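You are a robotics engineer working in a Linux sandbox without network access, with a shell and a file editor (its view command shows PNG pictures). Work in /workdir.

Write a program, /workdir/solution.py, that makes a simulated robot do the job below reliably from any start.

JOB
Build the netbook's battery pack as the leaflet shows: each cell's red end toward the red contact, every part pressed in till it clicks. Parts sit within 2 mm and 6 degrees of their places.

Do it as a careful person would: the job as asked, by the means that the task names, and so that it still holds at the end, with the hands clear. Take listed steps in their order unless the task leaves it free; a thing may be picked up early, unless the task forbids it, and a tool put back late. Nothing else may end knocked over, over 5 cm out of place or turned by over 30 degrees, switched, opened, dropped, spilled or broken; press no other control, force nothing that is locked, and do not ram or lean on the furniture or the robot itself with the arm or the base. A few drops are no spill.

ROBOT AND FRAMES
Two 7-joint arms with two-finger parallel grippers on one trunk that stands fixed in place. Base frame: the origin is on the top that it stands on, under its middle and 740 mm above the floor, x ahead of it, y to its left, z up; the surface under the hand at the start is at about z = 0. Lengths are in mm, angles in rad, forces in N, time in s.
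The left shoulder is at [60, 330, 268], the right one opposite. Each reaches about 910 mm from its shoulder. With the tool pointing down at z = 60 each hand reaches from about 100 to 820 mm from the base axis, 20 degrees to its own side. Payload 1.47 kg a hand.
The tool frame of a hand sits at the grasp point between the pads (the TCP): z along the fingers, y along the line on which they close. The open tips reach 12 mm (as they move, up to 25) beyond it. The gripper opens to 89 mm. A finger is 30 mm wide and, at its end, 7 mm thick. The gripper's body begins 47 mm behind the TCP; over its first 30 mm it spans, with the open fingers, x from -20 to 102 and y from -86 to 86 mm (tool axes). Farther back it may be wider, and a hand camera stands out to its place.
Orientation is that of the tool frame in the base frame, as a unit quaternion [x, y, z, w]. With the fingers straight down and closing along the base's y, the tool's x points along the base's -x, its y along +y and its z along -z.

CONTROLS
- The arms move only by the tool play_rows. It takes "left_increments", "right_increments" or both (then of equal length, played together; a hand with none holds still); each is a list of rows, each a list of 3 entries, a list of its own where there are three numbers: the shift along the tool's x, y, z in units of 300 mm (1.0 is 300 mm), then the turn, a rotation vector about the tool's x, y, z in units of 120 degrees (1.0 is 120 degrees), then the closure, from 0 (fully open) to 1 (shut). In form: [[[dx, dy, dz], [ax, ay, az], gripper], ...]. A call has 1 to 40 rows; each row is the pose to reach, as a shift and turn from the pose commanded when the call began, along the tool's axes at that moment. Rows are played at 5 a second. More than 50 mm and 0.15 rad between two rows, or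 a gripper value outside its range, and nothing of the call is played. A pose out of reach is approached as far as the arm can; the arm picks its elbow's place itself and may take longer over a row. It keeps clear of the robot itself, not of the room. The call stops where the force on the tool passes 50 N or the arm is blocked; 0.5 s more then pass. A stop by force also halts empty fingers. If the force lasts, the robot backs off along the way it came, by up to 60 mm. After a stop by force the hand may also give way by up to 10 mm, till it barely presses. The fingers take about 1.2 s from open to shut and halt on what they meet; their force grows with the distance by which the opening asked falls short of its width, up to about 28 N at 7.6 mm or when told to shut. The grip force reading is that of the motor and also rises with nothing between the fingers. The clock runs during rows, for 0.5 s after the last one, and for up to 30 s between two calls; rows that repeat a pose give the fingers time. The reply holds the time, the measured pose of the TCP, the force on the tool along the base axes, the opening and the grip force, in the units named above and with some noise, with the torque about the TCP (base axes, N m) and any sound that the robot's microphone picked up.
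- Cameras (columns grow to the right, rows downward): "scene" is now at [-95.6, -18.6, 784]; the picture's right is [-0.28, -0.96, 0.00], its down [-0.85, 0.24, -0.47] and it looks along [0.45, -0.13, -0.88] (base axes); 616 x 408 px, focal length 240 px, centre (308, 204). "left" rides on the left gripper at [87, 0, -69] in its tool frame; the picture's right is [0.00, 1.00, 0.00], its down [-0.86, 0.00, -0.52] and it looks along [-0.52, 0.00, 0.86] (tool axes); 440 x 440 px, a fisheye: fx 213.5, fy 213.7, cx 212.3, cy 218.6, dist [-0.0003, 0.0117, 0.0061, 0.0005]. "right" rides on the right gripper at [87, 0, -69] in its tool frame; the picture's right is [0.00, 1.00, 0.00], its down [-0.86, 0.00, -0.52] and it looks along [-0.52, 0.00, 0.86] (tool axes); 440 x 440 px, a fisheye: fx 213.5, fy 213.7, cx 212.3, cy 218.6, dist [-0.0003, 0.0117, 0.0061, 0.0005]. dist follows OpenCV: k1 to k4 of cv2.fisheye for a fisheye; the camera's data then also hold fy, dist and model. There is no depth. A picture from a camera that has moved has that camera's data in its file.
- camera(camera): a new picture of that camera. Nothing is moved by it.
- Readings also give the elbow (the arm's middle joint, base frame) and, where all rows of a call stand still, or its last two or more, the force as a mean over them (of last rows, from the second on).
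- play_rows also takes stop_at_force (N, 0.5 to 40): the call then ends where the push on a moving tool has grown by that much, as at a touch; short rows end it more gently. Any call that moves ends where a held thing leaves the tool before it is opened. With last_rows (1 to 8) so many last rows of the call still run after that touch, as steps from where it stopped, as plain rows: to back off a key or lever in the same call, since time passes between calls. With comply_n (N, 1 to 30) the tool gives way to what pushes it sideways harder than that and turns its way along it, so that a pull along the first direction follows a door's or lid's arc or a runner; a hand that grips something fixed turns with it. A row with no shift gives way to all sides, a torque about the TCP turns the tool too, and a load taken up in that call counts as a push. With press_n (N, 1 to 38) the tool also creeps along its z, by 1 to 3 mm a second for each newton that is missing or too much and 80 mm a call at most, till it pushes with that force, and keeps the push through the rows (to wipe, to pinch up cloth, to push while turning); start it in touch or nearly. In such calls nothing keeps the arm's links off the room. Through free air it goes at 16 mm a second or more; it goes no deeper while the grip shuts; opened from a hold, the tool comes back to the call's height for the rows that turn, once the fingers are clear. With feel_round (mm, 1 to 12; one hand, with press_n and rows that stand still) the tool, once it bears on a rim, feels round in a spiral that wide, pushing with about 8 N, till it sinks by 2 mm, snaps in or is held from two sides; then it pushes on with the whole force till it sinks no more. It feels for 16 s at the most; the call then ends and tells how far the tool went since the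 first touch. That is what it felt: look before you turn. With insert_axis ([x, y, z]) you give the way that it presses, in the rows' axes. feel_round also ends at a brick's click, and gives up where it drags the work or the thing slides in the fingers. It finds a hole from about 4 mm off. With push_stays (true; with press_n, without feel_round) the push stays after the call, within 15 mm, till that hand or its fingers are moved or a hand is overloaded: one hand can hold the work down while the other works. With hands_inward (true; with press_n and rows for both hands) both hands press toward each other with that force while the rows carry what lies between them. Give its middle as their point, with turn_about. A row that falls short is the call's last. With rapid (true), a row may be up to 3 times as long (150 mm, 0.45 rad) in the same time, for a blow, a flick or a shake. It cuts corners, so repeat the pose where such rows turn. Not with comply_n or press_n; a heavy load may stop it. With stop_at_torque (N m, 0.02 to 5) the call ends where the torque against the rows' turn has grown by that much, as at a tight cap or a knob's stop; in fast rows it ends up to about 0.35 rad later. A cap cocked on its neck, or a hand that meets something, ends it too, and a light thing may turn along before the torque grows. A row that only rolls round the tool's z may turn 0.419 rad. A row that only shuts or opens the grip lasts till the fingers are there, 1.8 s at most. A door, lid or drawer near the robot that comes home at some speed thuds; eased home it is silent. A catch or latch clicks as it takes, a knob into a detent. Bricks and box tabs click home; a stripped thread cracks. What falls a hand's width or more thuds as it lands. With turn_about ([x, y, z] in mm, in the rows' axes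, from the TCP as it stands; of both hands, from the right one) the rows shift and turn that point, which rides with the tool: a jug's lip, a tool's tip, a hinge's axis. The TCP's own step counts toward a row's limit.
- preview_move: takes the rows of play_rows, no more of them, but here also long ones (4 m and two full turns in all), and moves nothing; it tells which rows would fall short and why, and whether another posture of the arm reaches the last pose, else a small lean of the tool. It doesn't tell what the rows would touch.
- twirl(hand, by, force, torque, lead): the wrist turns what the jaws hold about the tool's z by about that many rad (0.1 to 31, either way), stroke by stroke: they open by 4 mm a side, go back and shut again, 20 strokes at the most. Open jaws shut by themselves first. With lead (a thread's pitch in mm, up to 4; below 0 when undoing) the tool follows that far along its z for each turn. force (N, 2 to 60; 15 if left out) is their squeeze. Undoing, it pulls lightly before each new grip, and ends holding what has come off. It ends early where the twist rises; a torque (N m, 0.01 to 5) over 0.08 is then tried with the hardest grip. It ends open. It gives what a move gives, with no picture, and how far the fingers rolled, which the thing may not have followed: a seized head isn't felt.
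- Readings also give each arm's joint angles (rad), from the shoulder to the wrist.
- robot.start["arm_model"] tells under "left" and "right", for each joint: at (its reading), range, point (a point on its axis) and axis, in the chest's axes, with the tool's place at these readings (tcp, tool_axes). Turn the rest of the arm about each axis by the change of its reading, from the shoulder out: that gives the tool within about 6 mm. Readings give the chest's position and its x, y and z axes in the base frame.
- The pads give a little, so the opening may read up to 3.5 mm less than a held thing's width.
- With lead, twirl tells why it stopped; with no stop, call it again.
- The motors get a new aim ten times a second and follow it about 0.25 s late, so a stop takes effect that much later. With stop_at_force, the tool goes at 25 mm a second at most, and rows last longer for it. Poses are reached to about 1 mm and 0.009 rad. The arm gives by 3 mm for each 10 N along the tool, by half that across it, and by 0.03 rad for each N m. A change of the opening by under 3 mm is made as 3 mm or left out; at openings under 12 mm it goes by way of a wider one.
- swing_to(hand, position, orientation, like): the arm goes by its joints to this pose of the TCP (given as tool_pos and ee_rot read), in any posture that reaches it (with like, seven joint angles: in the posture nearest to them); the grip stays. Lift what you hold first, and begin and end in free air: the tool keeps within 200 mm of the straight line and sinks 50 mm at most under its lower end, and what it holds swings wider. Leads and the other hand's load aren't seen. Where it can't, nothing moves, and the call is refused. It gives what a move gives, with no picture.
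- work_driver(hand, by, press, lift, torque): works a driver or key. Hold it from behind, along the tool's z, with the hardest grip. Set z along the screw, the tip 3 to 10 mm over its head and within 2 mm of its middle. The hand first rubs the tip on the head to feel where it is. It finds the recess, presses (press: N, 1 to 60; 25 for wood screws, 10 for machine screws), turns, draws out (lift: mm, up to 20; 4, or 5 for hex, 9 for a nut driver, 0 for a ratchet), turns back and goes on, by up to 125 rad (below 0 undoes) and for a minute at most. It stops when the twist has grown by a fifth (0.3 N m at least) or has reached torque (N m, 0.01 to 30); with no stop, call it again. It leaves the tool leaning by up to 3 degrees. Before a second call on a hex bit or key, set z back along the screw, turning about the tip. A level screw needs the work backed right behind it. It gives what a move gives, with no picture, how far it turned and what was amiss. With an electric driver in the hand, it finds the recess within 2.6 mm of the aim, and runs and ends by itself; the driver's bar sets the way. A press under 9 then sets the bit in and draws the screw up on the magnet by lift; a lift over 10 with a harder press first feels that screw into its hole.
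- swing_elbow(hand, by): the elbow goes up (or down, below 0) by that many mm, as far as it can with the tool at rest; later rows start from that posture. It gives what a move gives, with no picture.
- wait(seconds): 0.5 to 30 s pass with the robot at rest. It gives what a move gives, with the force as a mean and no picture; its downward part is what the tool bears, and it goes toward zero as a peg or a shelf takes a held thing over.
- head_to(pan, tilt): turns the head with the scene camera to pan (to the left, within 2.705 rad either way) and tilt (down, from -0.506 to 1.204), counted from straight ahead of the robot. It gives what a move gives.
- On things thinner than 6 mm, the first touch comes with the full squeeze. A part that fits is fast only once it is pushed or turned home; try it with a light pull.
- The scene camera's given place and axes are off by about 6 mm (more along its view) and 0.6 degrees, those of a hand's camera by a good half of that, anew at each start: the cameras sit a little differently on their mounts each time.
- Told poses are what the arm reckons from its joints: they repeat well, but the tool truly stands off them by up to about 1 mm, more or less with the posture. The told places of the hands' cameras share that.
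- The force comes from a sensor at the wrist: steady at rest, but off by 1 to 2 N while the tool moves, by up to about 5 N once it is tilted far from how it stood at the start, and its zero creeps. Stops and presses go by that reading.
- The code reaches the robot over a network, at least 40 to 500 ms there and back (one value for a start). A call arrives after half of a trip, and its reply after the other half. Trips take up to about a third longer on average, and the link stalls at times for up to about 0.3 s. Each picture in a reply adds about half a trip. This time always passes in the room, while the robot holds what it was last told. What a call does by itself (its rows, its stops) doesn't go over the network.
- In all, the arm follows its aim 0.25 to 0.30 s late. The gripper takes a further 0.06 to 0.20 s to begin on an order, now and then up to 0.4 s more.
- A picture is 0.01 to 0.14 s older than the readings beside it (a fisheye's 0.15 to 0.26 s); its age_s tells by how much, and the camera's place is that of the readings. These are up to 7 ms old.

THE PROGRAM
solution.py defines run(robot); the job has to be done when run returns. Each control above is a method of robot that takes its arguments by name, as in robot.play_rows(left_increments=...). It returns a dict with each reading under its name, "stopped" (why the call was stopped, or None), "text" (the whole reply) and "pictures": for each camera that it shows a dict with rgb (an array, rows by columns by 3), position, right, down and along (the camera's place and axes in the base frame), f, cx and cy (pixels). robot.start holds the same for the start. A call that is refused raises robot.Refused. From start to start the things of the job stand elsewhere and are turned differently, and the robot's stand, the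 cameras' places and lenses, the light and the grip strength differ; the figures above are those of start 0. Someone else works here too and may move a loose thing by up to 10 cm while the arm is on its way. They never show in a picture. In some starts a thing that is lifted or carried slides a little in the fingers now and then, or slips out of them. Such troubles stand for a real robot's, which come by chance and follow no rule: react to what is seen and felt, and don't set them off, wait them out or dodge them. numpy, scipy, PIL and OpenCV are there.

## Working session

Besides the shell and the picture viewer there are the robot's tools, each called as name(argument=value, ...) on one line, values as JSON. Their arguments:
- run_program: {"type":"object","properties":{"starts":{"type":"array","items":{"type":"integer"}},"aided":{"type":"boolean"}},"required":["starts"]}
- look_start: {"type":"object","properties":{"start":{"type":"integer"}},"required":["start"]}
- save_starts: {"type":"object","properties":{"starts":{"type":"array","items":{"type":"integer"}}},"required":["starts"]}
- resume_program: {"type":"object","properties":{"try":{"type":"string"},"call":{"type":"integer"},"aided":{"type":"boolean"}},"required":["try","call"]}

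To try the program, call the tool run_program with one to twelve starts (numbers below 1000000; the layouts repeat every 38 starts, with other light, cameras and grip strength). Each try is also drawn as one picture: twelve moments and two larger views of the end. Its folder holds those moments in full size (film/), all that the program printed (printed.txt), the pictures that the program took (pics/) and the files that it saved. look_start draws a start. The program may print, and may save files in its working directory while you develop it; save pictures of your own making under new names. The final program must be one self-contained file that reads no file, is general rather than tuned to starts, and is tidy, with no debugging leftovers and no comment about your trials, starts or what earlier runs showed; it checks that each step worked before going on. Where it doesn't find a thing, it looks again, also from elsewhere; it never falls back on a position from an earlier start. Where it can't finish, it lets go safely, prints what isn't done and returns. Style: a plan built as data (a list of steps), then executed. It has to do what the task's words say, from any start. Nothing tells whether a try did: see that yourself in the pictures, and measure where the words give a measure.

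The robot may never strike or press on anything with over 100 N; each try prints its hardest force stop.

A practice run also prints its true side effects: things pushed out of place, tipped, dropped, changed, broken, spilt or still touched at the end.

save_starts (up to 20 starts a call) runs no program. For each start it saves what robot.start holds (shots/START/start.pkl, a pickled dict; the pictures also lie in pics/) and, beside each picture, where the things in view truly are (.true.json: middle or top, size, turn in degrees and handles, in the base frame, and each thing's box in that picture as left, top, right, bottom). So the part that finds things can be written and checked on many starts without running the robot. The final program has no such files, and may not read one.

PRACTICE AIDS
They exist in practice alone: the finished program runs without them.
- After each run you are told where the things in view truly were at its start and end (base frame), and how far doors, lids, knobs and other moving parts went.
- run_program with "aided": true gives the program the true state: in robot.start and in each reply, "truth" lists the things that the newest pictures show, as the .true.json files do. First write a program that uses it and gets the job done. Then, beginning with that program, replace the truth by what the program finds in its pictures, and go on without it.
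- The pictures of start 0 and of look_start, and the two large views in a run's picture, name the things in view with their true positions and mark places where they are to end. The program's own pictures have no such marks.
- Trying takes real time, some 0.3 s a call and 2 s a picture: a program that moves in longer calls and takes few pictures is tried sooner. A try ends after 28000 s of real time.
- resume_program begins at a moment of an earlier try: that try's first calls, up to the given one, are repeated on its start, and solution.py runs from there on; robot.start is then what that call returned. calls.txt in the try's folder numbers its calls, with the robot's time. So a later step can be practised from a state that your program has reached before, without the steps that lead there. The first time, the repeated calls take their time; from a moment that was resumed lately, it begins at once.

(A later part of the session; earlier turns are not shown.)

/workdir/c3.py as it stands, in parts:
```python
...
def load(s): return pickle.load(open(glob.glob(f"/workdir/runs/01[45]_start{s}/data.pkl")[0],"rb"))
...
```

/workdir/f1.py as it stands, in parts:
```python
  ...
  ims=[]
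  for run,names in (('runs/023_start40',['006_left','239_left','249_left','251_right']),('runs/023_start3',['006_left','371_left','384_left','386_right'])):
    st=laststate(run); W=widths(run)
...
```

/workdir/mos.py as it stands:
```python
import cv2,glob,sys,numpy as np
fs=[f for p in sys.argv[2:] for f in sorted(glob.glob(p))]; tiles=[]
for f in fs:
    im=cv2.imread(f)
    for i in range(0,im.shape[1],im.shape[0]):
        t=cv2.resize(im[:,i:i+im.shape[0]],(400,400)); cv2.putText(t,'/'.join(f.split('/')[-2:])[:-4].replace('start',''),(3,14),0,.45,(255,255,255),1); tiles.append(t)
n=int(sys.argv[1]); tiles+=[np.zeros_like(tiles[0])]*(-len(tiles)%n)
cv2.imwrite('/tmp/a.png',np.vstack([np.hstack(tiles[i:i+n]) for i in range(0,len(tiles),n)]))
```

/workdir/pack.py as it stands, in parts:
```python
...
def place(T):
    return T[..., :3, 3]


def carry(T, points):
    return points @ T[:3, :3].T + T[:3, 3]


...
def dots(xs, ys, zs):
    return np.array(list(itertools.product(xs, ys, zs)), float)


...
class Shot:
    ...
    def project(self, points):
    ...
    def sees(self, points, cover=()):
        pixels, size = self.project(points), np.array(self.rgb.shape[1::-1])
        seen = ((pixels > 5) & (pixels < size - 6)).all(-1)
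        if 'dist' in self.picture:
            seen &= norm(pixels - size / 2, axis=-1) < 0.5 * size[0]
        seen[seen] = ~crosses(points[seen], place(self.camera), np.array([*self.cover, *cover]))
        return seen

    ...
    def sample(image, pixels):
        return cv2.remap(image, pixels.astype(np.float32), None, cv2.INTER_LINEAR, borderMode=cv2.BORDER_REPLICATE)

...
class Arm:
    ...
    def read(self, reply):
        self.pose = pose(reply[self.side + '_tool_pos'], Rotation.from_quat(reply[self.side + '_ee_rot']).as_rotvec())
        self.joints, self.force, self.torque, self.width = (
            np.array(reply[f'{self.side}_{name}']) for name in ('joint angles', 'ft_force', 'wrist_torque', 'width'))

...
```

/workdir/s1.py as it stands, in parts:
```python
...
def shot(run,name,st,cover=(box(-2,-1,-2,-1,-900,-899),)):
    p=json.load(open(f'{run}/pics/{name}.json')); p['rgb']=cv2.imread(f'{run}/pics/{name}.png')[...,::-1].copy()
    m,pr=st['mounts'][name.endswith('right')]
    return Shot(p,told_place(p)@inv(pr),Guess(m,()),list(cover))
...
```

View /tmp/a.png

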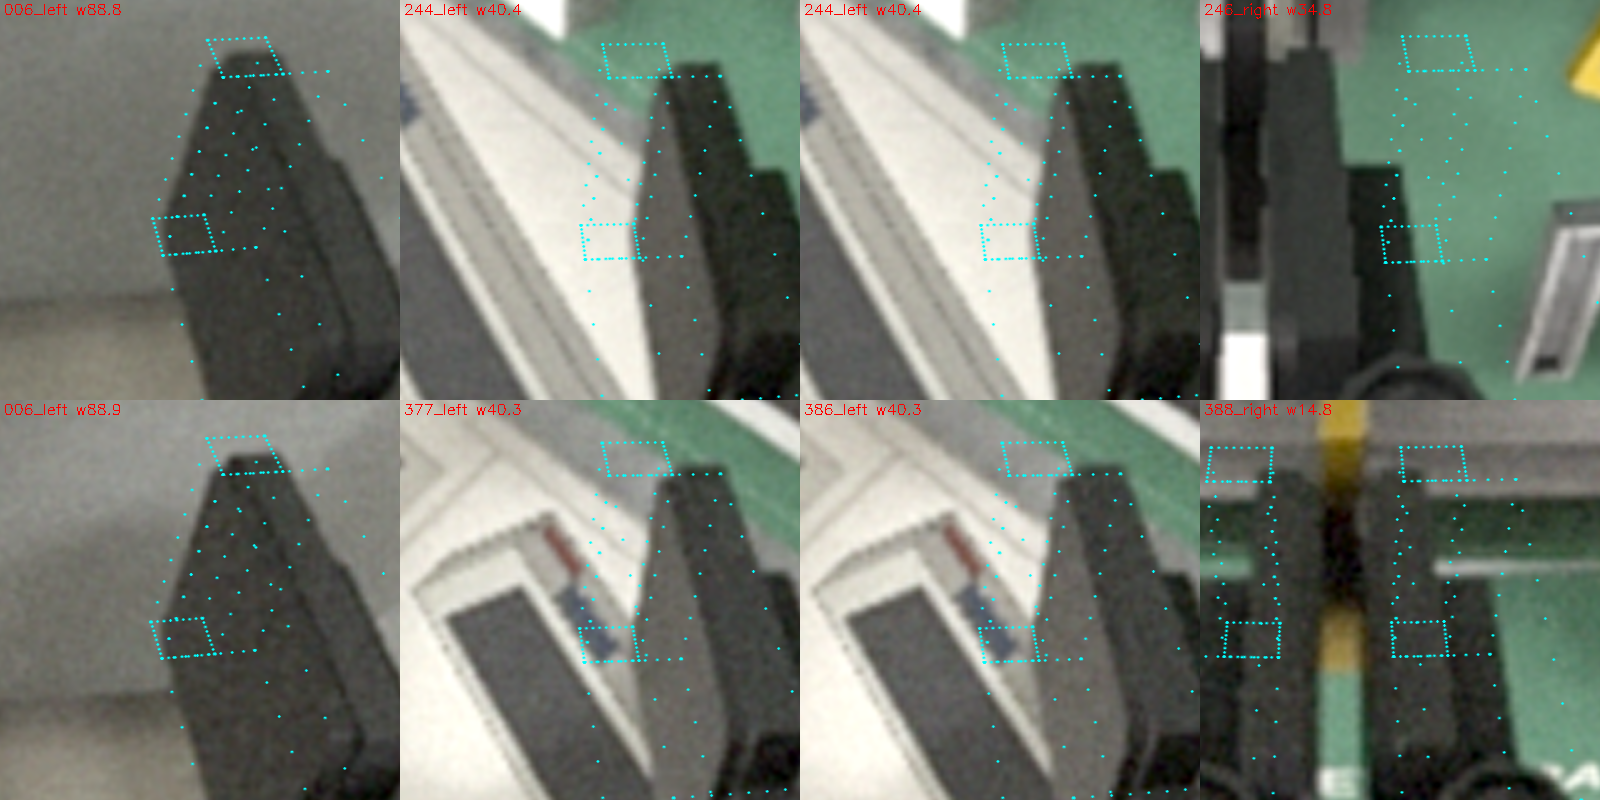

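```bash
cd /workdir && ls runs/023_start40/pics | grep png | sed -n 4,60p | tr '\n' ' '; echo; grep "camera" runs/023_start40/calls.txt | cut -d' ' -f1 | head -57 | tr '\n' ' '
```

```text
006_left.png 009_left.png 013_left.png 016_left.png 022_left.png 025_left.png 029_left.png 034_right.png 038_right.png 043_right.png 046_right.png 052_right.png 055_right.png 059_right.png 064_left.png 067_left.png 073_left.png 087_left.png 089_right.png 106_left.png 108_right.png 128_right.png 131_right.png 137_right.png 151_right.png 154_left.png 167_right.png 169_left.png 178_right.png 180_left.png 205_left.png 208_left.png 212_left.png 216_left.png 226_left.png 228_right.png 244_left.png 246_right.png 261_left.png 265_left.png 268_left.png 272_left.png 283_left.png 285_right.png 299_left.png 301_right.png 315_left.png 317_right.png 326_left.png 329_left.png 333_left.png 337_left.png 349_left.png 351_right.png 365_left.png 368_right.png 389_left.png 
5 8 11 14 18 21 24 28 31 35 38 42 45 48 52 55 60 71 73 88 90 107 110 115 128 130 142 144 152 154 177 180 183 187 196 198 213 215 229 232 235 239 249 251 264 266 279 281 290 293 296 300 311 313 327 329 349 
```

```bash
cd /workdir && cat >> s1.py <<'E'
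E
cat > lg.py <<'E'
"run folder helpers: picmap (log call number -> picture name), widths, laststate"
from s1 import *
import re,os
def picmap(run):
    ps=sorted((os.path.basename(f)[:-4] for f in glob.glob(run+'/pics/*.png') if not os.path.basename(f).startswith('000')),key=lambda x:int(x.split('_')[0]))
    cs=[int(l.split()[0]) for l in open(run+'/calls.txt') if l.rstrip().endswith('camera')]
    return dict(zip(cs,ps))
def widths(run):
    w={'l':88.9,'r':88.9}; out={0:dict(w)}
    for l in open(run+'/log.txt'):
        m=re.match(r'#(\d+) \d+s +(rows|swing) ([lr]) .* w([\d.]+)',l)
        if m: w[m[3]]=float(m[4]); out[int(m[1])]=dict(w)
    return lambda n,side: out[max([k for k in out if k<=n])][side[0]]
def states(run): return sorted(glob.glob(run+'/state*.pkl'),key=lambda f:int(re.findall(r'state(\d+)',f)[0]))
def state(run,n=None): return pickle.load(open(states(run)[2] if n is None else [f for f in states(run) if int(re.findall(r'state(\d+)',f)[0])<=n][-1],'rb'))
E
cat > f2.py <<'E'
from lg import *
import sys
for run in sys.argv[1:]:
    pm=picmap(run); mode=None; last=''
    for l in open(run+'/log.txt'):
        m=re.match(r'#(\d+) \d+s (hand_over|insert) (left|right)',l)
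        if m: mode,side=m[2],m[3]
        m=re.match(r'#(\d+) \d+s +gauge sup (\[.*?\]) moved (\[.*?\]) err(\[.*?\])',l)
        if m and mode=='hand_over':
            n=int(m[1]); st=state(run,n); k=max(c for c in pm if c<=n+1 and pm[c].endswith(side)); s=shot(run,pm[k],st)
            name,held,_,_=st['hold'][side=='right']; err=np.array(eval(m[4]))@s.told[:3,:3]; mv=held[:3,:3]@np.array(eval(m[3]))[:3]
            print(run[-7:],n,side[0],name[:6],'pre',err-mv,'moved',mv,'post',err,'toolz',s.told[:3,2],'x',s.told[:3,0])
E
python3 f2.py runs/023_start{2,3,4,40}
```

```text
_start2 73 l protec pre [ 0.3  -0.19  0.41] moved [-0.8  -0.09  1.  ] post [-0.5  -0.28  1.42] toolz [-0.   -0.71 -0.71] x [ 1.   -0.01  0.  ]
_start2 153 r blade  pre [ 0.18  1.2  -0.1 ] moved [-0.6 -0.   0.1] post [-0.42  1.2   0.  ] toolz [-0.    0.71 -0.71] x [-0.   -0.71 -0.71]
_start2 249 l black  pre [-0.46 -0.33 -0.14] moved [-0.27  0.    0.07] post [-0.73 -0.33 -0.07] toolz [ 0.75 -0.43 -0.5 ] x [ 0.43 -0.25  0.87]
_start2 302 l red co pre [-0.26  0.27  0.25] moved [-1.7  -0.    1.01] post [-1.96  0.27  1.26] toolz [ 0.61 -0.35 -0.71] x [-0.61  0.35 -0.71]
_start2 360 l yellow pre [-0.31 -0.2  -0.42] moved [-0.8  0.   1.1] post [-1.11 -0.2   0.68] toolz [ 0.61 -0.35 -0.71] x [-0.62  0.35 -0.71]
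_start2 472 r yellow pre [-0.3   1.01  0.41] moved [-1.19  0.1   1.14] post [-1.49  1.1   1.56] toolz [ 0.    0.86 -0.5 ] x [ 0.   -0.5  -0.86]
_start3 72 l protec pre [ 0.   -0.21 -0.32] moved [-3.6  0.   2.8] post [-3.6  -0.21  2.48] toolz [-0.   -0.71 -0.71] x [ 1. -0.  0.]
_start3 127 r blade  pre [-0.52  0.59 -0.57] moved [-1.61 -0.01  0.99] post [-2.13  0.58  0.42] toolz [ 0.71  0.   -0.7 ] x [0.7  0.01 0.71]
_start3 204 l black  pre [-0.06 -0.27 -0.27] moved [1.5 0.  1.8] post [ 1.44 -0.27  1.53] toolz [-0.61 -0.35 -0.71] x [ 0.61  0.36 -0.71]
_start3 268 l red co pre [-0.08 -0.01 -0.18] moved [-1.41 -0.01  1.09] post [-1.49 -0.02  0.91] toolz [-0.   -0.71 -0.7 ] x [ 0.01 -0.7   0.71]
_start3 320 l yellow pre [-1.14  0.26 -0.32] moved [-1.3   0.01  1.2 ] post [-2.44  0.26  0.88] toolz [-0.61 -0.35 -0.71] x [ 0.61  0.35 -0.71]
_start3 386 l yellow pre [ 0.13 -0.08 -1.13] moved [-2.5   0.01  1.8 ] post [-2.37 -0.07  0.67] toolz [-0.61 -0.35 -0.71] x [ 0.62  0.35 -0.71]
_start3 403 l yellow pre [-2.21  0.31  1.23] moved [ 0.72  0.   -0.48] post [-1.49  0.31  0.76] toolz [-0.7  -0.   -0.72] x [ 0.72 -0.01 -0.7 ]
_start3 465 l yellow pre [-0.52  0.13 -0.59] moved [-1.6 -0.   1.3] post [-2.11  0.12  0.72] toolz [ 0.35 -0.61 -0.71] x [ 0.35 -0.61  0.71]
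_start4 70 l protec pre [-0.33 -0.02  0.08] moved [-0.55  0.    0.66] post [-0.87 -0.02  0.74] toolz [-0.04 -0.7  -0.71] x [ 1.   -0.01 -0.04]
_start4 133 l blade  pre [0.06 0.27 0.11] moved [-1.71 -0.01  0.56] post [-1.65  0.26  0.67] toolz [-0.69 -0.39 -0.61] x [ 0.52  0.31 -0.79]
_start4 169 r blade  pre [ 3.45  0.71 -5.07] moved [-0.34 -0.01  7.2 ] post [3.11 0.69 2.12] toolz [ 0.71 -0.   -0.71] x [0.71 0.   0.71]
_start4 185 r blade  pre [5.13 1.09 2.39] moved [-2.27 -0.1  -1.18] post [2.86 0.99 1.2 ] toolz [ 0.69 -0.   -0.73] x [ 0.73 -0.    0.69]
start40 73 l protec pre [0.31 0.77 0.49] moved [ 0.49 -0.01  1.7 ] post [0.81 0.77 2.19] toolz [-0.01 -0.71 -0.7 ] x [ 1.    0.   -0.01]
start40 130 r blade  pre [-0.46 -0.34 -0.8 ] moved [ 0.4  0.1 -0.7] post [-0.06 -0.24 -1.5 ] toolz [-0.62  0.35 -0.71] x [ 0.61 -0.35 -0.71]
start40 198 l black  pre [0.09 0.64 0.09] moved [-0.53 -0.    0.73] post [-0.44  0.64  0.83] toolz [ 0.75 -0.43 -0.51] x [ 0.44 -0.25  0.86]
start40 251 l red co pre [-1.12 -0.25 -0.29] moved [-1.4  0.   1.4] post [-2.52 -0.25  1.11] toolz [ 0.61 -0.35 -0.71] x [-0.61  0.35 -0.71]
start40 266 l red co pre [-2.41 -0.25  1.13] moved [-0.42 -0.    0.49] post [-2.82 -0.25  1.61] toolz [ 0.6  -0.35 -0.72] x [-0.62  0.36 -0.69]
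start40 281 l red co pre [-2.89 -0.53  1.64] moved [ 0.1   0.   -0.09] post [-2.78 -0.53  1.54] toolz [ 0.6  -0.35 -0.72] x [-0.63  0.36 -0.69]
start40 313 l red co pre [ 0.12  0.3  -0.35] moved [-0.9  0.   0.7] post [-0.78  0.3   0.36] toolz [-0.01 -0.7  -0.71] x [-0.   -0.71  0.7 ]
start40 370 l yellow pre [-0.97 -0.63 -0.28] moved [-1.6  0.   1.3] post [-2.57 -0.62  1.02] toolz [ 0.61 -0.35 -0.71] x [-0.61  0.35 -0.71]
start40 479 l yellow pre [1.03 0.54 0.26] moved [-1.48  0.    0.76] post [-0.45  0.54  1.02] toolz [ 0.75 -0.43 -0.5 ] x [ 0.43 -0.25  0.86]
```

```bash
cd /workdir && cat > f3.py <<'E'
from lg import *
import sys
for run in sys.argv[1:]:
    Ls=open(run+'/log.txt').read().split('\n'); mode=None
    for i,l in enumerate(Ls):
        m=re.match(r'#(\d+) \d+s (hand_over|insert|pick)',l)
        if m: mode=m[2]
        m=re.match(r'#(\d+) \d+s close_on (\w+) w([\d.]+)',l)
        if m and mode=='hand_over':
            g=next(x for x in Ls[i:] if 'feel None' in x); nxt=next(x for x in Ls[i:] if 'gauge sup' in x or 'SETBACK' in x)
            pre=[x for x in Ls[i:Ls.index(g,i)] if 'rows' in x][-1]
            print(run[-7:],m[1],m[3],pre.split(' F')[1],'|',g.split(' F')[1],'|',re.sub(r'.*moved (\[.*?\]).*',r'\1',nxt)[:70])
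E
python3 f3.py runs/023_start{2,3,4,40}
```

```text
_start2 74 7.0 [-0.5, 0.0, -0.3] w16.7  | [-0.5, -0.2, -0.3] w6.8  | [-0.5, -0.2, -0.1, -0.3, 0.3, 0.1]
_start2 154 7.0 [-0.5, 0.9, -0.8] w16.7  | [-0.2, 1.4, -0.7] w6.8  | [-0.7, 0.2, 0.3, 0.0, 0.5, -0.1]
_start2 250 5.0 [-0.3, 0.1, -0.6] w14.8  | [0.0, -0.2, -0.6] w5.5  | [-1.2, 0.1, -0.3, 0.1, -0.5, -0.1]
_start2 303 5.0 [-0.1, 0.0, -0.5] w14.8  | [-1.2, 1.0, 0.6] w5.1  | [0.1, -0.2, -2.4, -0.5, 1.6, -0.1]
_start2 361 5.0 [0.2, 0.2, -0.5] w14.8  | [-1.0, 1.3, 1.1] w5.5  | #369 623s SETBACK insert the yellow contact slipped out of the right h
_start2 473 5.0 [0.2, 1.0, -1.1] w14.4  | [0.0, 1.0, -1.0] w5.5  | [-1.0, 0.3, -2.0, 0.6, 0.9, 0.4]
_start3 73 7.0 [-0.1, -1.3, 0.6] w16.9  | [-0.2, 0.5, 2.4] w6.8  | [1.7, -0.4, 0.6, 0.2, 0.2, 0.6]
_start3 128 7.0 [0.2, -0.2, 0.4] w16.9  | [-0.1, -0.4, 0.1] w6.8  | [0.1, 0.2, 3.0, 0.0, 0.3, -0.2]
_start3 205 5.0 [-0.1, -1.9, 0.9] w14.8  | [-1.2, -2.1, 1.1] w5.8  | [-0.4, 0.0, -0.0, -0.1, -1.7, -0.2]
_start3 269 5.0 [0.1, -1.4, 0.4] w14.8  | [-1.7, 0.3, 2.4] w5.8  | [-0.6, -0.5, 0.7, -0.1, 1.2, -0.6]
_start3 321 5.0 [0.0, -1.5, 1.1] w14.8  | [0.0, -1.8, 0.9] w5.8  | [0.4, 0.1, -1.0, 0.6, 0.8, -0.1]
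_start3 387 5.0 [-0.1, -1.5, 1.3] w14.8  | [-1.1, -1.8, 3.1] w0.0  | #393 630s SETBACK close_on the fingers missed the yellow contact
_start3 404 5.0 [0.0, -1.2, 1.1] w14.8  | [-0.3, -1.4, 0.9] w5.8  | #408 652s SETBACK hand_over the yellow contact slipped out of the righ
_start3 466 5.0 [0.1, -0.6, 0.4] w14.8  | [-0.5, 0.7, 1.7] w5.8  | [-0.7, -0.1, 2.0, -0.2, -0.8, 0.3]
_start4 71 7.0 [0.6, 0.0, 0.3] w17.3  | [0.4, 0.0, 0.3] w6.8  | [0.3, -0.4, 1.1, -0.1, 0.0, 0.2]
_start4 134 7.0 [0.5, 0.1, 0.1] w16.7  | [0.5, -0.1, 0.1] w6.8  | #141 228s SETBACK insert the blade connector slipped out of the right 
_start4 170 7.0 [1.4, 0.0, 2.5] w16.7  | [0.2, 0.2, 6.2] w0.0  | #175 275s SETBACK close_on the fingers missed the blade connector
_start4 186 7.0 [-1.5, -0.2, 0.1] w17.3  | [-3.5, -1.0, 1.7] w6.8  | #191 297s SETBACK insert the right arm cannot make way
start40 74 7.0 [-0.2, 0.0, 0.2] w16.8  | [-0.3, 2.4, 1.7] w6.8  | [-0.4, -0.4, -1.3, -0.1, 0.4, 0.1]
start40 131 7.0 [0.1, 0.4, -0.4] w16.8  | [0.3, 0.4, -0.2] w6.8  | [-0.4, -0.0, -0.0, 0.3, -0.5, -0.0]
start40 199 5.0 [-0.2, -0.6, 0.1] w14.8  | [-1.1, 0.3, 1.6] w5.6  | [0.8, 0.1, 0.5, -0.2, -1.4, -0.2]
start40 252 5.0 [-0.3, -0.4, 0.1] w14.8  | [0.4, -0.9, 1.9] w0.0  | #258 391s SETBACK close_on the fingers missed the red contact
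start40 267 5.0 [-0.8, -0.4, -0.2] w14.8  | [0.4, -0.9, 1.3] w0.0  | #273 409s SETBACK close_on the fingers missed the red contact
start40 282 5.0 [-0.1, -0.1, 0.1] w14.8  | [-1.3, 0.1, 0.4] w5.6  | #286 426s SETBACK hand_over the red contact slipped out of the right h
start40 314 5.0 [-0.8, -0.2, -0.3] w14.8  | [-0.7, -0.1, -0.2] w5.6  | [-0.1, -0.6, 0.7, -0.4, 0.1, 0.1]
start40 371 5.0 [-0.2, -0.6, 0.2] w14.8  | [-2.3, 0.4, 0.7] w5.6  | [1.0, 0.4, -2.2, 0.9, -1.1, 0.2]
start40 480 5.0 [-0.5, -0.9, -0.5] w14.8  | [-1.3, -0.2, 1.3] w5.6  | [0.8, -0.0, 0.7, 0.0, -1.5, -0.3]
```

```bash
cd /workdir && awk '/^#(16[0-9]|1[7-9][0-9]) /' runs/023_start4/log.txt | cut -c1-210 | head -52; python3 mos.py 4 'runs/023_start2/ov038*' 'runs/023_start2/ov043*' 'runs/023_start4/ov015*' 'runs/023_start4/ov0169*'
```

```text
#160 254s    rows r n1 d[-0.0, 0.0, 0.0] a[0.0, 0.0, -0.0] feel None -> [336.0, -114.6, 50.6] F[0.1, 0.1, -0.1] w34.0 
#161 256s    rows r n6 d[0.3, 0.1, -45.0] a[-0.0, 0.0, 0.0] feel None -> [336.1, -114.6, 95.8] F[-0.2, 0.0, -0.4] w34.0 
#161 256s ===== blade connector cpu 86
#161 256s hand_over right 
#161 256s present right 
#162 259s    swing r [317.0, 145.0, 102.0] q[1.3, 0.4, 0.0, 2.1, -1.2, 0.8, 2.2] dq0.03 w34.0 
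#163 260s    rows l n1 d[0.0, 0.0, 0.0] a[0.0, 0.0, 0.0] feel None -> [330.2, 329.8, 427.4] F[-0.6, 0.5, -0.5] w34.8 
#164 262s    swing l [432.0, 22.0, 110.0] q[0.6, 0.5, -0.0, 1.7, 0.3, 1.4, -1.1] dq0.01 w34.8 
#165 264s    swing l [371.0, 145.0, 121.0] q[0.4, 0.4, 0.0, 1.9, 0.3, 1.6, -1.3] dq0.01 w34.8 
#169 266s   gauge sup [0.1, 0.37] moved [0.0, -7.2, -0.3, -3.3, -0.1, -0.1] err[3.7, -0.7, 0.7] true yaw-96.0 tilt14 lens[-0.0, -0.1, 0.0, 0.0, -0.0, -0.0] lens[0.1, -0.1, 0.0, 0.0, 0.0, -0.0]
#169 266s   orient kept 0.06
#170 267s    rows l n1 d[-0.0, -0.0, 0.0] a[0.0, -0.0, 0.0] feel None -> [370.7, 145.3, 120.7] F[-1.0, -0.2, -0.3] w16.7 
#170 267s close_on left w7.0 gap5.0 cost1.4 tool [0.0, 0.0, 27.6] x[-1.0, 0.0, 0.0] z[0.0, 0.0, -1.0]
#171 268s    rows l n1 d[0.0, -4.9, 15.4] a[3.4, -0.2, 0.1] feel 6 -> [363.5, 145.4, 106.9] F[-1.1, 0.3, -0.3] w16.7 
#172 270s    rows l n4 d[0.3, -0.1, 15.6] a[-0.1, 0.4, 0.1] feel 4 -> [353.9, 144.9, 95.5] F[1.4, 0.0, 2.5] w16.7 
#173 271s    rows l n1 d[0.0, 0.0, 0.0] a[-0.0, -0.0, 0.0] feel None -> [354.0, 144.5, 97.1] F[0.2, 0.2, 6.2] w0.0 
#174 274s    rows l n1 d[0.0, 0.0, 0.0] a[-0.0, 0.0, 0.0] feel None -> [354.7, 145.0, 99.5] F[-0.9, 0.0, -0.5] w16.7 
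#175 275s    rows l n3 d[0.0, 0.0, -35.0] a[0.0, 0.0, 0.0] feel None -> [376.5, 145.1, 121.2] F[-1.0, 0.0, -0.3] w16.7 
#175 275s SETBACK close_on the fingers missed the blade connector
#175 275s SETBACK hand_over the fingers missed the blade connector
#175 275s back_off 
#175 275s ===== blade connector cpu 87
#175 275s hand_over right 
#176 277s    swing l [444.0, 118.0, 569.0] q[0.4, -0.2, 0.0, 1.4, 0.2, 1.5, -1.3] dq0.03 w16.7 
#177 280s    swing l [330.0, 330.0, 428.0] q[-0.0, -0.6, 0.0, 2.0, 0.0, 1.8, -0.0] dq0.01 w16.7 
#177 280s present right 
#178 282s    swing r [313.0, 145.0, 107.0] q[1.3, 0.3, 0.0, 2.1, -1.1, 0.8, 2.1] dq0.04 w33.6 
#179 284s    rows l n1 d[0.0, 0.0, 0.0] a[0.0, 0.0, 0.0] feel None -> [330.0, 329.7, 427.8] F[-0.8, 0.2, -0.5] w34.8 
#180 286s    swing l [432.0, 22.0, 109.0] q[0.6, 0.5, -0.0, 1.7, 0.3, 1.4, -1.1] dq0.01 w34.8 
#181 287s    swing l [370.0, 145.0, 122.0] q[0.4, 0.4, 0.0, 2.0, 0.3, 1.6, -1.3] dq0.01 w34.8 
#185 289s   gauge sup [0.23, 0.27] moved [0.1, 1.3, -2.2, 3.3, -0.2, -0.1] err[2.9, -1.0, 1.1] true yaw-97.0 tilt22 lens[0.0, -0.1, 0.0, 0.0, -0.0, -0.0] lens[0.1, -0.1, -0.0, 0.0, 0.0, -0.0]
#185 289s   orient kept 0.23
#186 291s    rows l n1 d[0.0, 0.0, 0.0] a[0.0, -0.0, 0.0] feel None -> [369.7, 144.9, 121.6] F[-0.9, -0.3, -0.8] w16.7 
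#186 291s close_on left w7.0 gap5.0 cost1.4 tool [0.0, 0.0, 27.6] x[-1.0, 0.0, 0.0] z[0.0, 0.0, -1.0]
#187 292s    rows l n1 d[0.0, -1.2, 17.1] a[-3.5, -0.2, 0.1] feel 6 -> [359.0, 144.6, 108.8] F[-0.9, 0.2, -0.9] w16.7 
#188 294s    rows l n4 d[-0.3, -0.3, 15.4] a[-0.0, -0.1, 0.1] feel 4 -> [347.3, 145.5, 97.2] F[-1.5, -0.2, 0.1] w17.3 
#189 295s    rows l n1 d[0.0, 0.0, 0.0] a[0.0, -0.0, 0.0] feel None -> [347.1, 144.4, 98.2] F[-3.5, -1.0, 1.7] w6.8 
#190 296s    rows r n1 d[0.0, 0.0, -0.0] a[-0.0, 0.0, -0.0] feel None -> [313.4, 144.9, 107.4] F[0.3, 0.2, 0.0] w44.1 
#191 297s    rows r n4 d[-0.0, 0.0, -40.0] a[-0.0, 0.0, -0.0] feel None -> [285.2, 144.3, 136.1] F[0.3, 0.0, -0.1] w44.1 
#191 297s ===== blade connector cpu 88
#191 297s insert left 
#191 297s SETBACK insert the right arm cannot make way
#191 297s back_off 
#191 297s ===== blade connector cpu 89
#191 297s insert left 
#191 297s SETBACK insert the right arm cannot make way
#191 297s back_off 
#191 297s ===== blade connector cpu 90
#191 297s insert left 
#191 297s SETBACK insert the right arm cannot make way
#191 297s back_off 
#191 297s ===== blade connector cpu 90
```

View /tmp/a.png

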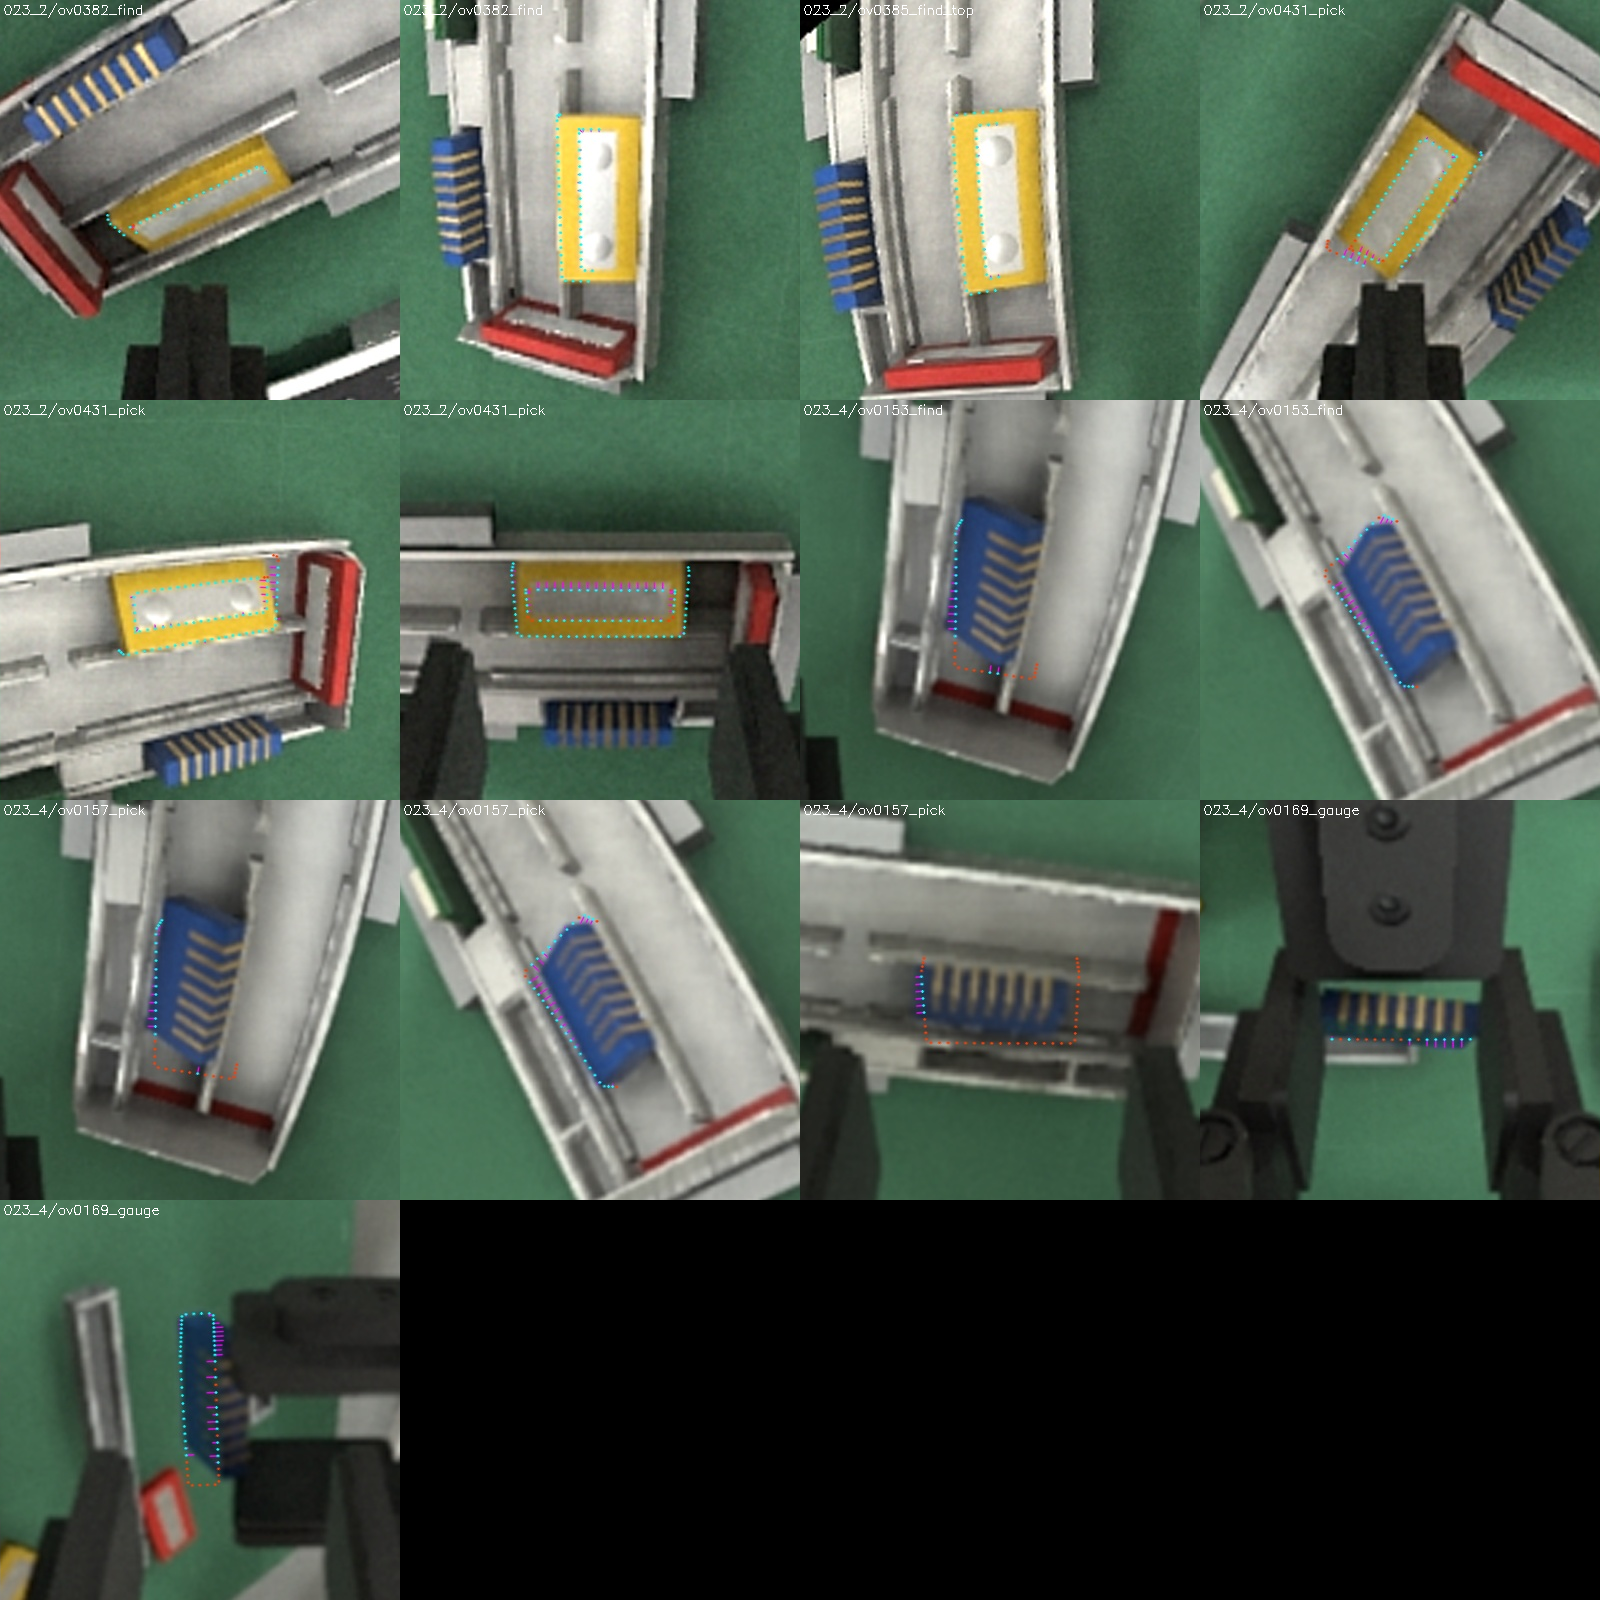

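```bash
cd /workdir && cat > f4.py <<'E'
from lg import *
import sys
ims=[]; acc={}
for run in ('runs/023_start2','runs/023_start3','runs/023_start4','runs/023_start40'):
    st=state(run); pm=picmap(run); S=[shot(run,pm[c],st) for c in pm if c<200]
    for key,ys in (('mid',np.arange(-22,-5,1.)),):
        xs,zs=np.arange(-34,34,.05),np.arange(28,10,-.05)
        G=np.stack(np.meshgrid(xs,0.,zs,indexing='ij'),-1)[:,0].transpose(1,0,2)
        for s in S:
            e=carry(inv(st['shell']),place(s.camera))
            if norm(e-(0,-12,20))>210 or not s.sees(carry(st['shell'],dots((-30,30),(-22,-5),(20,)))).all(): continue
            im=np.mean([s.sample(s.rgb[...,2],s.project(carry(st['shell'],G+(0,y,0)))) for y in ys[::3]],0)
            if im[:,300:1000].mean()<100: continue
            g=np.hypot(*np.gradient(cv2.GaussianBlur(np.log(im+10),(0,0),2))); acc.setdefault(key,[]).append((np.degrees(np.arctan2(e[0],e[2]-20)),g,im))
A=sorted(acc['mid'],key=lambda a:a[0]); print([round(a[0]) for a in A])
an=np.array([a[0] for a in A]); w=1/(abs(an[:,None]-an)<6).sum(1)
tot=sum(wi*np.minimum(a[1]/np.percentile(a[1],97),1) for wi,a in zip(w,A)); tot=np.uint8(255*tot/tot.max())
def rule(im):
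    im=cv2.cvtColor(np.uint8(np.clip(im,0,255)),cv2.COLOR_GRAY2BGR)
    for x in range(-30,31,5): cv2.putText(im,str(x),(int((x+34)*20)-8,14),0,.45,(0,255,255),1); im[16:26,int((x+34)*20)]=(0,255,255)
    for z in range(12,28,2): cv2.putText(im,str(z),(2,int((28-z)*20)+4),0,.45,(0,255,255),1); im[int((28-z)*20),24:1360:20]=(0,0,255)
    return im
cv2.imwrite('/tmp/a.png',np.vstack([rule(tot),rule(A[0][2]),rule(A[len(A)//2][2]),rule(A[-1][2])]))
E
export OMP_NUM_THREADS=1 OPENBLAS_NUM_THREADS=1; python3 f4.py
```

```text
[-31, -28, -28, -26, -25, -25, -11, -11, -11, -11, -9, -9, -7, -6, -5, -2, 4, 4, 7, 7, 9, 10, 11, 11, 13, 13, 15, 16, 16, 17, 19, 19, 22, 40, 41, 41, 41, 41, 41, 41, 41, 41]
```

View /tmp/a.png

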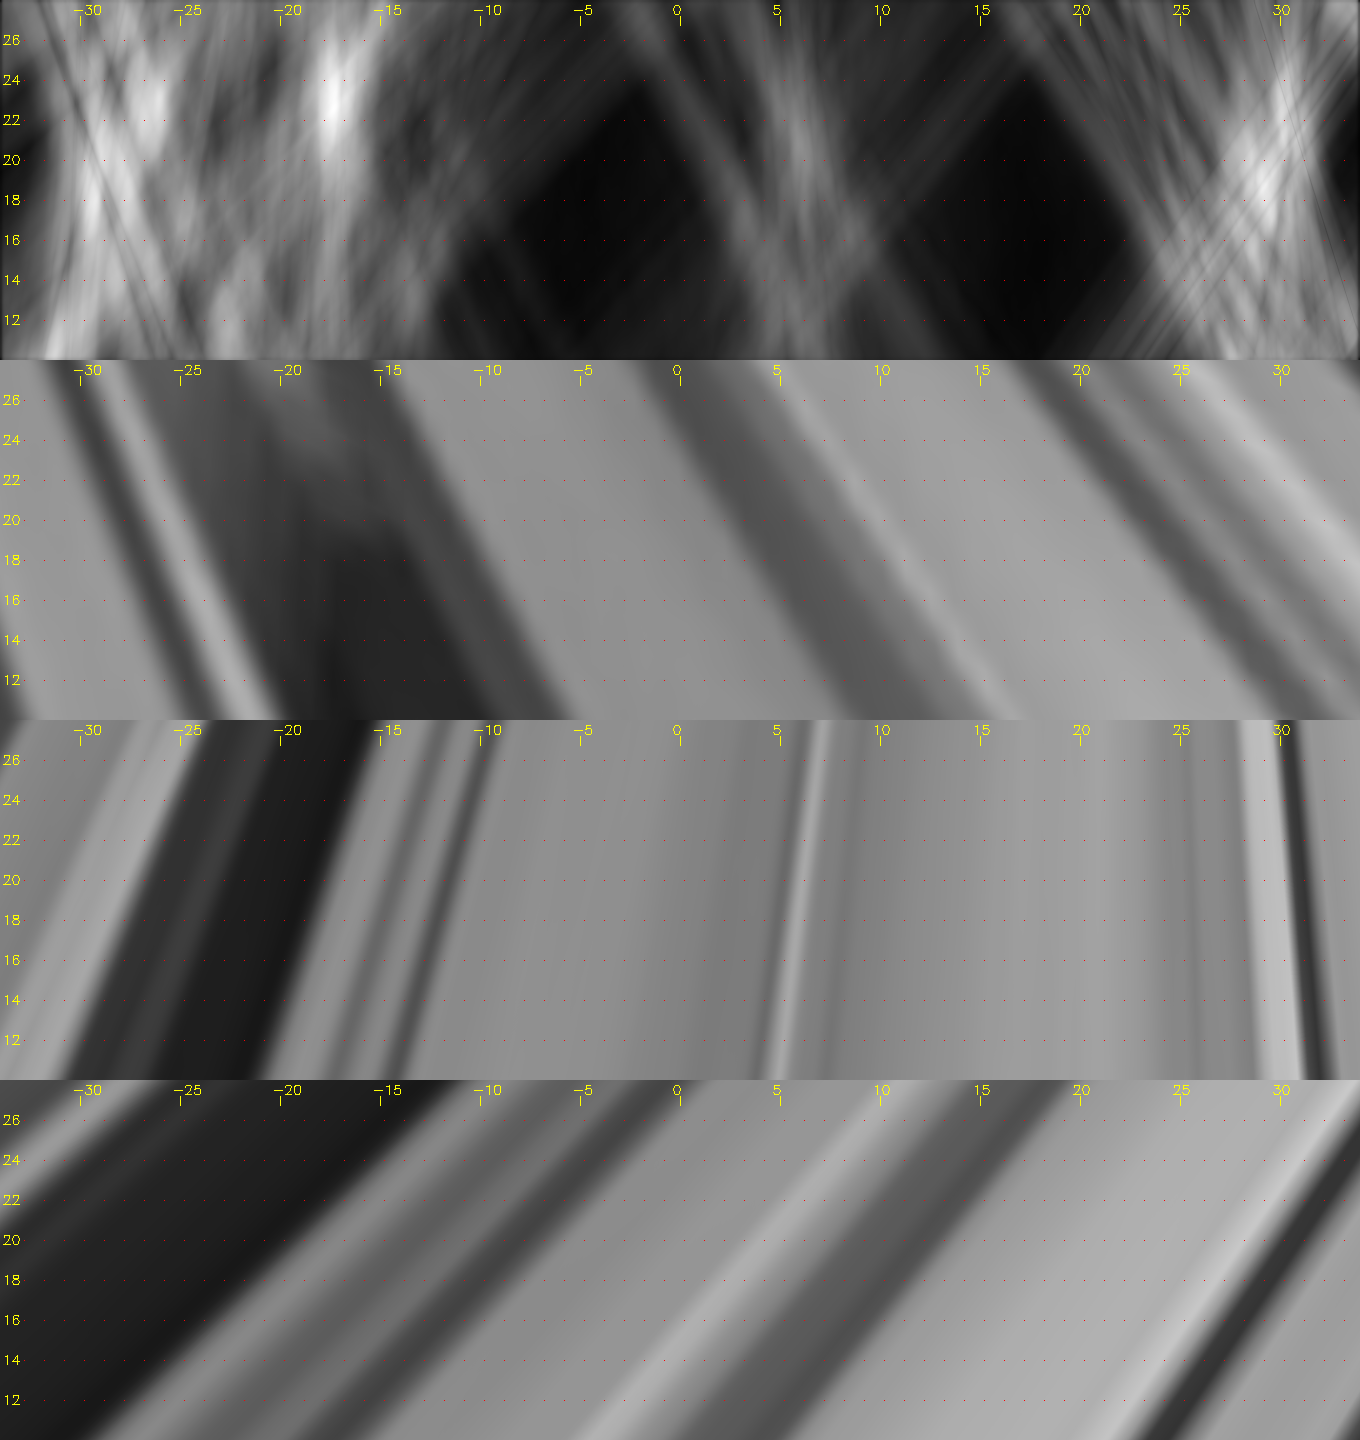

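```bash
cd /workdir && grep -n "does not go" runs/023_start40/log.txt | head -1; awk '/===== right back cell/{c++} c>=2' runs/023_start40/log.txt | grep -v "swing" | sed -E 's/lens.*//; s/ a\[[^]]*\]//' | cut -c1-170 | head -34; echo; awk '/===== lid/{c++} c>=2' runs/023_start40/log.txt | sed -E 's/lens.*//; s/ a\[[^]]*\]//' | grep -v swing | cut -c1-170
```

```text
676:#693 985s SETBACK insert the cell does not go into its place
#632 932s ===== right back cell cpu 196
#632 932s insert right 
#638 939s   gauge sup [0.58, 0.16] moved [2.5, 0.1, 0.5, -0.0, 2.7, 0.0] err[-0.2, -1.7, 0.7] true yaw-90.0 tilt10 body[-0.0, 0.1, 0.0, -0.0, 0.0, -0.0] 
#638 939s   orient kept 0.0
#639 941s    rows r n1 d[4.3, 0.3, 6.8] feel 6 -> [346.1, -112.8, 66.8] F[-0.5, -0.3, -0.4] w18.0 
#640 942s    rows r n1 d[-0.1, -0.1, 0.0] feel 6 -> [346.3, -112.7, 66.5] F[-1.0, -0.5, -0.5] w18.0 
#641 943s    rows r n6 d[0.7, -0.2, 17.7] feel 5 -> [346.7, -112.7, 65.1] F[-0.7, -1.0, 0.2] w18.0 stopped in row 3 (right hand): the force on the tool changed
#642 944s    rows r n1 d[-0.6, -0.7, -7.7] feel None -> [344.8, -112.8, 72.5] F[-0.5, -0.5, -0.5] w18.0 
#646 946s   gauge sup [0.54, 0.14] moved [0.6, 0.1, 0.2, -0.0, 1.6, 0.2] err[0.2, -2.8, -0.1] true yaw-90.0 tilt10 body[-0.1, 0.1, 0.0, 0.0, 0.0, 0.0] 
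#646 946s   orient kept 0.0
#647 947s    rows r n1 d[1.4, 0.9, 6.0] feel 6 -> [346.5, -112.0, 67.1] F[-0.3, -0.4, -0.3] w18.0 
#648 948s    rows r n1 d[0.2, -0.3, 0.3] feel 6 -> [346.3, -112.1, 66.9] F[-0.4, -0.2, -0.3] w18.0 
#649 949s    rows r n1 d[0.2, -0.2, 0.2] feel 6 -> [346.3, -112.1, 66.9] F[-0.6, -0.4, -0.5] w18.0 
#650 950s    rows r n1 d[0.4, -0.4, 0.4] feel 6 -> [345.8, -111.8, 66.0] F[0.0, -1.1, -0.1] w18.0 
#651 951s    rows r n6 d[1.4, 0.2, 16.5] feel 5 -> [345.4, -112.1, 65.8] F[-1.2, -1.7, 0.4] w18.0 stopped in row 2 (right hand): the force on the tool changed
#652 951s    rows r n1 d[-0.1, 0.4, -6.7] feel None -> [345.9, -110.5, 72.7] F[-0.3, -0.3, -0.2] w18.0 
#656 954s   gauge sup [0.63, 0.28] moved [-0.3, -0.2, 0.4, -0.0, 1.0, -0.1] err[-0.1, -2.0, 0.5] true yaw-90.0 tilt11 body[0.1, 0.2, 0.0, -0.0, 0.0, -0.0] 
#656 954s   orient kept 0.0
#657 955s    rows r n1 d[-1.4, 0.3, 6.7] feel 6 -> [346.8, -112.7, 66.2] F[-0.5, -0.3, -0.1] w18.0 
#658 956s    rows r n1 d[0.1, -0.3, 0.1] feel 6 -> [345.5, -112.9, 66.1] F[-0.3, -0.4, 0.0] w18.0 
#659 957s    rows r n1 d[0.2, 0.3, 0.1] feel 6 -> [345.7, -112.9, 66.1] F[-0.5, -0.4, -0.2] w18.0 
#660 958s    rows r n1 d[0.3, 0.5, 0.1] feel 6 -> [347.1, -112.7, 66.1] F[-0.4, -0.3, 0.0] w18.0 
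#661 958s    rows r n1 d[0.1, -0.5, 0.1] feel 6 -> [346.1, -111.9, 65.6] F[-0.4, -0.4, -0.4] w18.0 
#662 959s    rows r n1 d[-0.4, 0.0, -0.1] feel 6 -> [346.2, -113.3, 65.3] F[-0.7, -0.6, -0.3] w18.0 
#663 961s    rows r n6 d[2.2, -0.0, 15.7] feel 5 -> [346.3, -113.0, 52.5] F[0.0, -3.0, -0.2] w18.0 stopped in row 6 (right hand): the force on the tool changed
#664 962s    rows r n3 d[-1.5, -0.1, -19.4] feel None -> [346.4, -111.5, 72.5] F[-0.7, 0.0, -0.3] w18.0 
#668 965s   gauge sup [0.58, 0.21] moved [-0.2, 0.1, -0.7, -0.0, -1.4, 0.2] err[0.4, -1.3, 0.6] true yaw-90.0 tilt11 body[-0.0, 0.1, 0.0, -0.0, 0.0, -0.0] 
#668 965s   orient kept 0.0
#669 966s    rows r n1 d[1.0, -0.2, 5.4] feel 6 -> [345.4, -111.3, 66.4] F[-0.5, -0.4, 0.0] w18.0 
#670 967s    rows r n1 d[-0.0, 0.3, -0.2] feel 6 -> [346.4, -111.1, 67.3] F[-0.8, -0.4, -0.3] w18.0 
#671 968s    rows r n1 d[-0.2, -0.3, 0.6] feel 6 -> [346.3, -111.3, 67.0] F[-0.4, -0.7, -0.5] w18.0 
#672 969s    rows r n6 d[1.2, -0.2, 17.7] feel 5 -> [346.3, -111.0, 66.1] F[-0.6, -0.5, 0.6] w18.0 stopped in row 2 (right hand): the force on the tool changed
#673 969s    rows r n1 d[-0.8, -0.3, -6.6] feel None -> [345.4, -111.9, 72.7] F[-0.5, -0.6, -0.2] w18.0 
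#677 972s   gauge sup [0.62, 0.26] moved [0.5, 0.0, 0.8, -0.0, 1.9, 0.1] err[-0.5, -2.4, 0.7] true yaw-90.0 tilt11 body[-0.0, 0.1, 0.0, -0.0, 0.0, -0.0] 

#901 1286s ===== lid cpu 247
#901 1286s insert right 
#907 1292s   gauge sup [0.89, 0.54] moved [-0.2, 0.2, 0.1, 0.3, 0.0, -0.1] err[-0.3, 0.4, 0.1] true yaw-90.0 tilt0 body[0.0, 0.1, -0.0, -0.0, -0.0, -0.0] 
#907 1292s   orient kept 0.86
#908 1294s    rows r n1 d[-0.3, -0.4, 6.1] feel 6 -> [329.6, -45.7, 70.9] F[-0.7, -0.2, -0.2] w58.0 
#909 1295s    rows r n1 d[0.2, 0.3, -0.0] feel 6 -> [329.8, -45.6, 71.3] F[-0.7, -0.4, -0.3] w58.0 
#910 1296s    rows r n1 d[0.3, 0.4, 7.4] feel 6 -> [330.3, -44.7, 63.7] F[-0.8, -0.2, 0.0] w58.0 
#911 1297s    rows r n1 d[-0.3, -0.1, -0.1] feel 6 -> [330.2, -44.6, 63.5] F[-0.6, -0.5, 0.2] w58.0 
#912 1298s    rows r n1 d[-0.4, -0.0, -0.2] feel 6 -> [330.2, -45.9, 63.2] F[-0.9, -0.2, -0.2] w58.0 
#913 1299s    rows r n5 d[0.6, 0.0, 14.8] feel 5 -> [330.1, -45.0, 49.6] F[-1.0, -0.7, 1.4] w58.0 
#914 1300s    rows r n1 d[0.0, 0.0, 0.0] feel None -> [330.3, -44.7, 48.8] F[-0.2, -0.6, 0.2] w64.0 
#914 1300s press right 
#915 1302s    rows r n5 d[-0.1, -0.1, -24.9] feel None -> [329.9, -45.3, 74.0] F[-0.4, -0.5, 0.1] w64.0 
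#916 1304s    rows r n1 d[0.0, 0.0, 0.0] feel None -> [330.1, -45.2, 74.0] F[-0.7, -0.6, -0.1] w0.0 
#917 1304s    rows r n1 d[0.3, 0.1, 5.3] feel 6 -> [330.4, -44.9, 68.8] F[-0.6, -0.4, 0.1] w0.0 
#918 1306s    rows r n3 d[0.0, -0.2, 8.6] feel 3 -> [330.1, -44.9, 62.0] F[-0.9, -0.7, 1.3] w0.0 stopped in row 3 (right hand): the force on the tool changed
#919 1307s    rows r n1 d[-0.0, 0.1, 1.5] feel None -> [330.1, -44.8, 61.9] F[-1.3, -1.1, 3.0] w0.0 
#920 1307s    rows r n1 d[-0.1, 0.1, 1.5] feel None -> [330.2, -44.8, 61.7] F[-2.6, -2.4, 7.6] w0.0 
#921 1308s    rows r n1 d[-0.1, -0.0, 1.5] feel None -> [330.5, -44.4, 61.6] F[-3.5, -3.1, 10.4] w0.0 
#922 1309s    rows r n1 d[-0.5, -0.3, 1.5] feel None -> [330.6, -44.4, 61.5] F[-4.2, -2.7, 11.9] w0.0 
#923 1310s    rows r n1 d[-0.5, -0.4, 1.5] feel None -> [330.6, -44.7, 61.4] F[-3.8, -2.1, 15.3] w0.0 
#924 1311s    rows r n1 d[-0.2, -0.4, 1.5] feel None -> [330.3, -44.8, 60.4] F[-4.4, -2.6, 16.4] w0.0  heard: snap
#925 1312s    rows r n4 d[1.6, 1.2, -44.0] feel None -> [330.5, -44.3, 97.1] F[-0.2, -0.5, 0.2] w0.0 
#927 1317s end cpu 248
```

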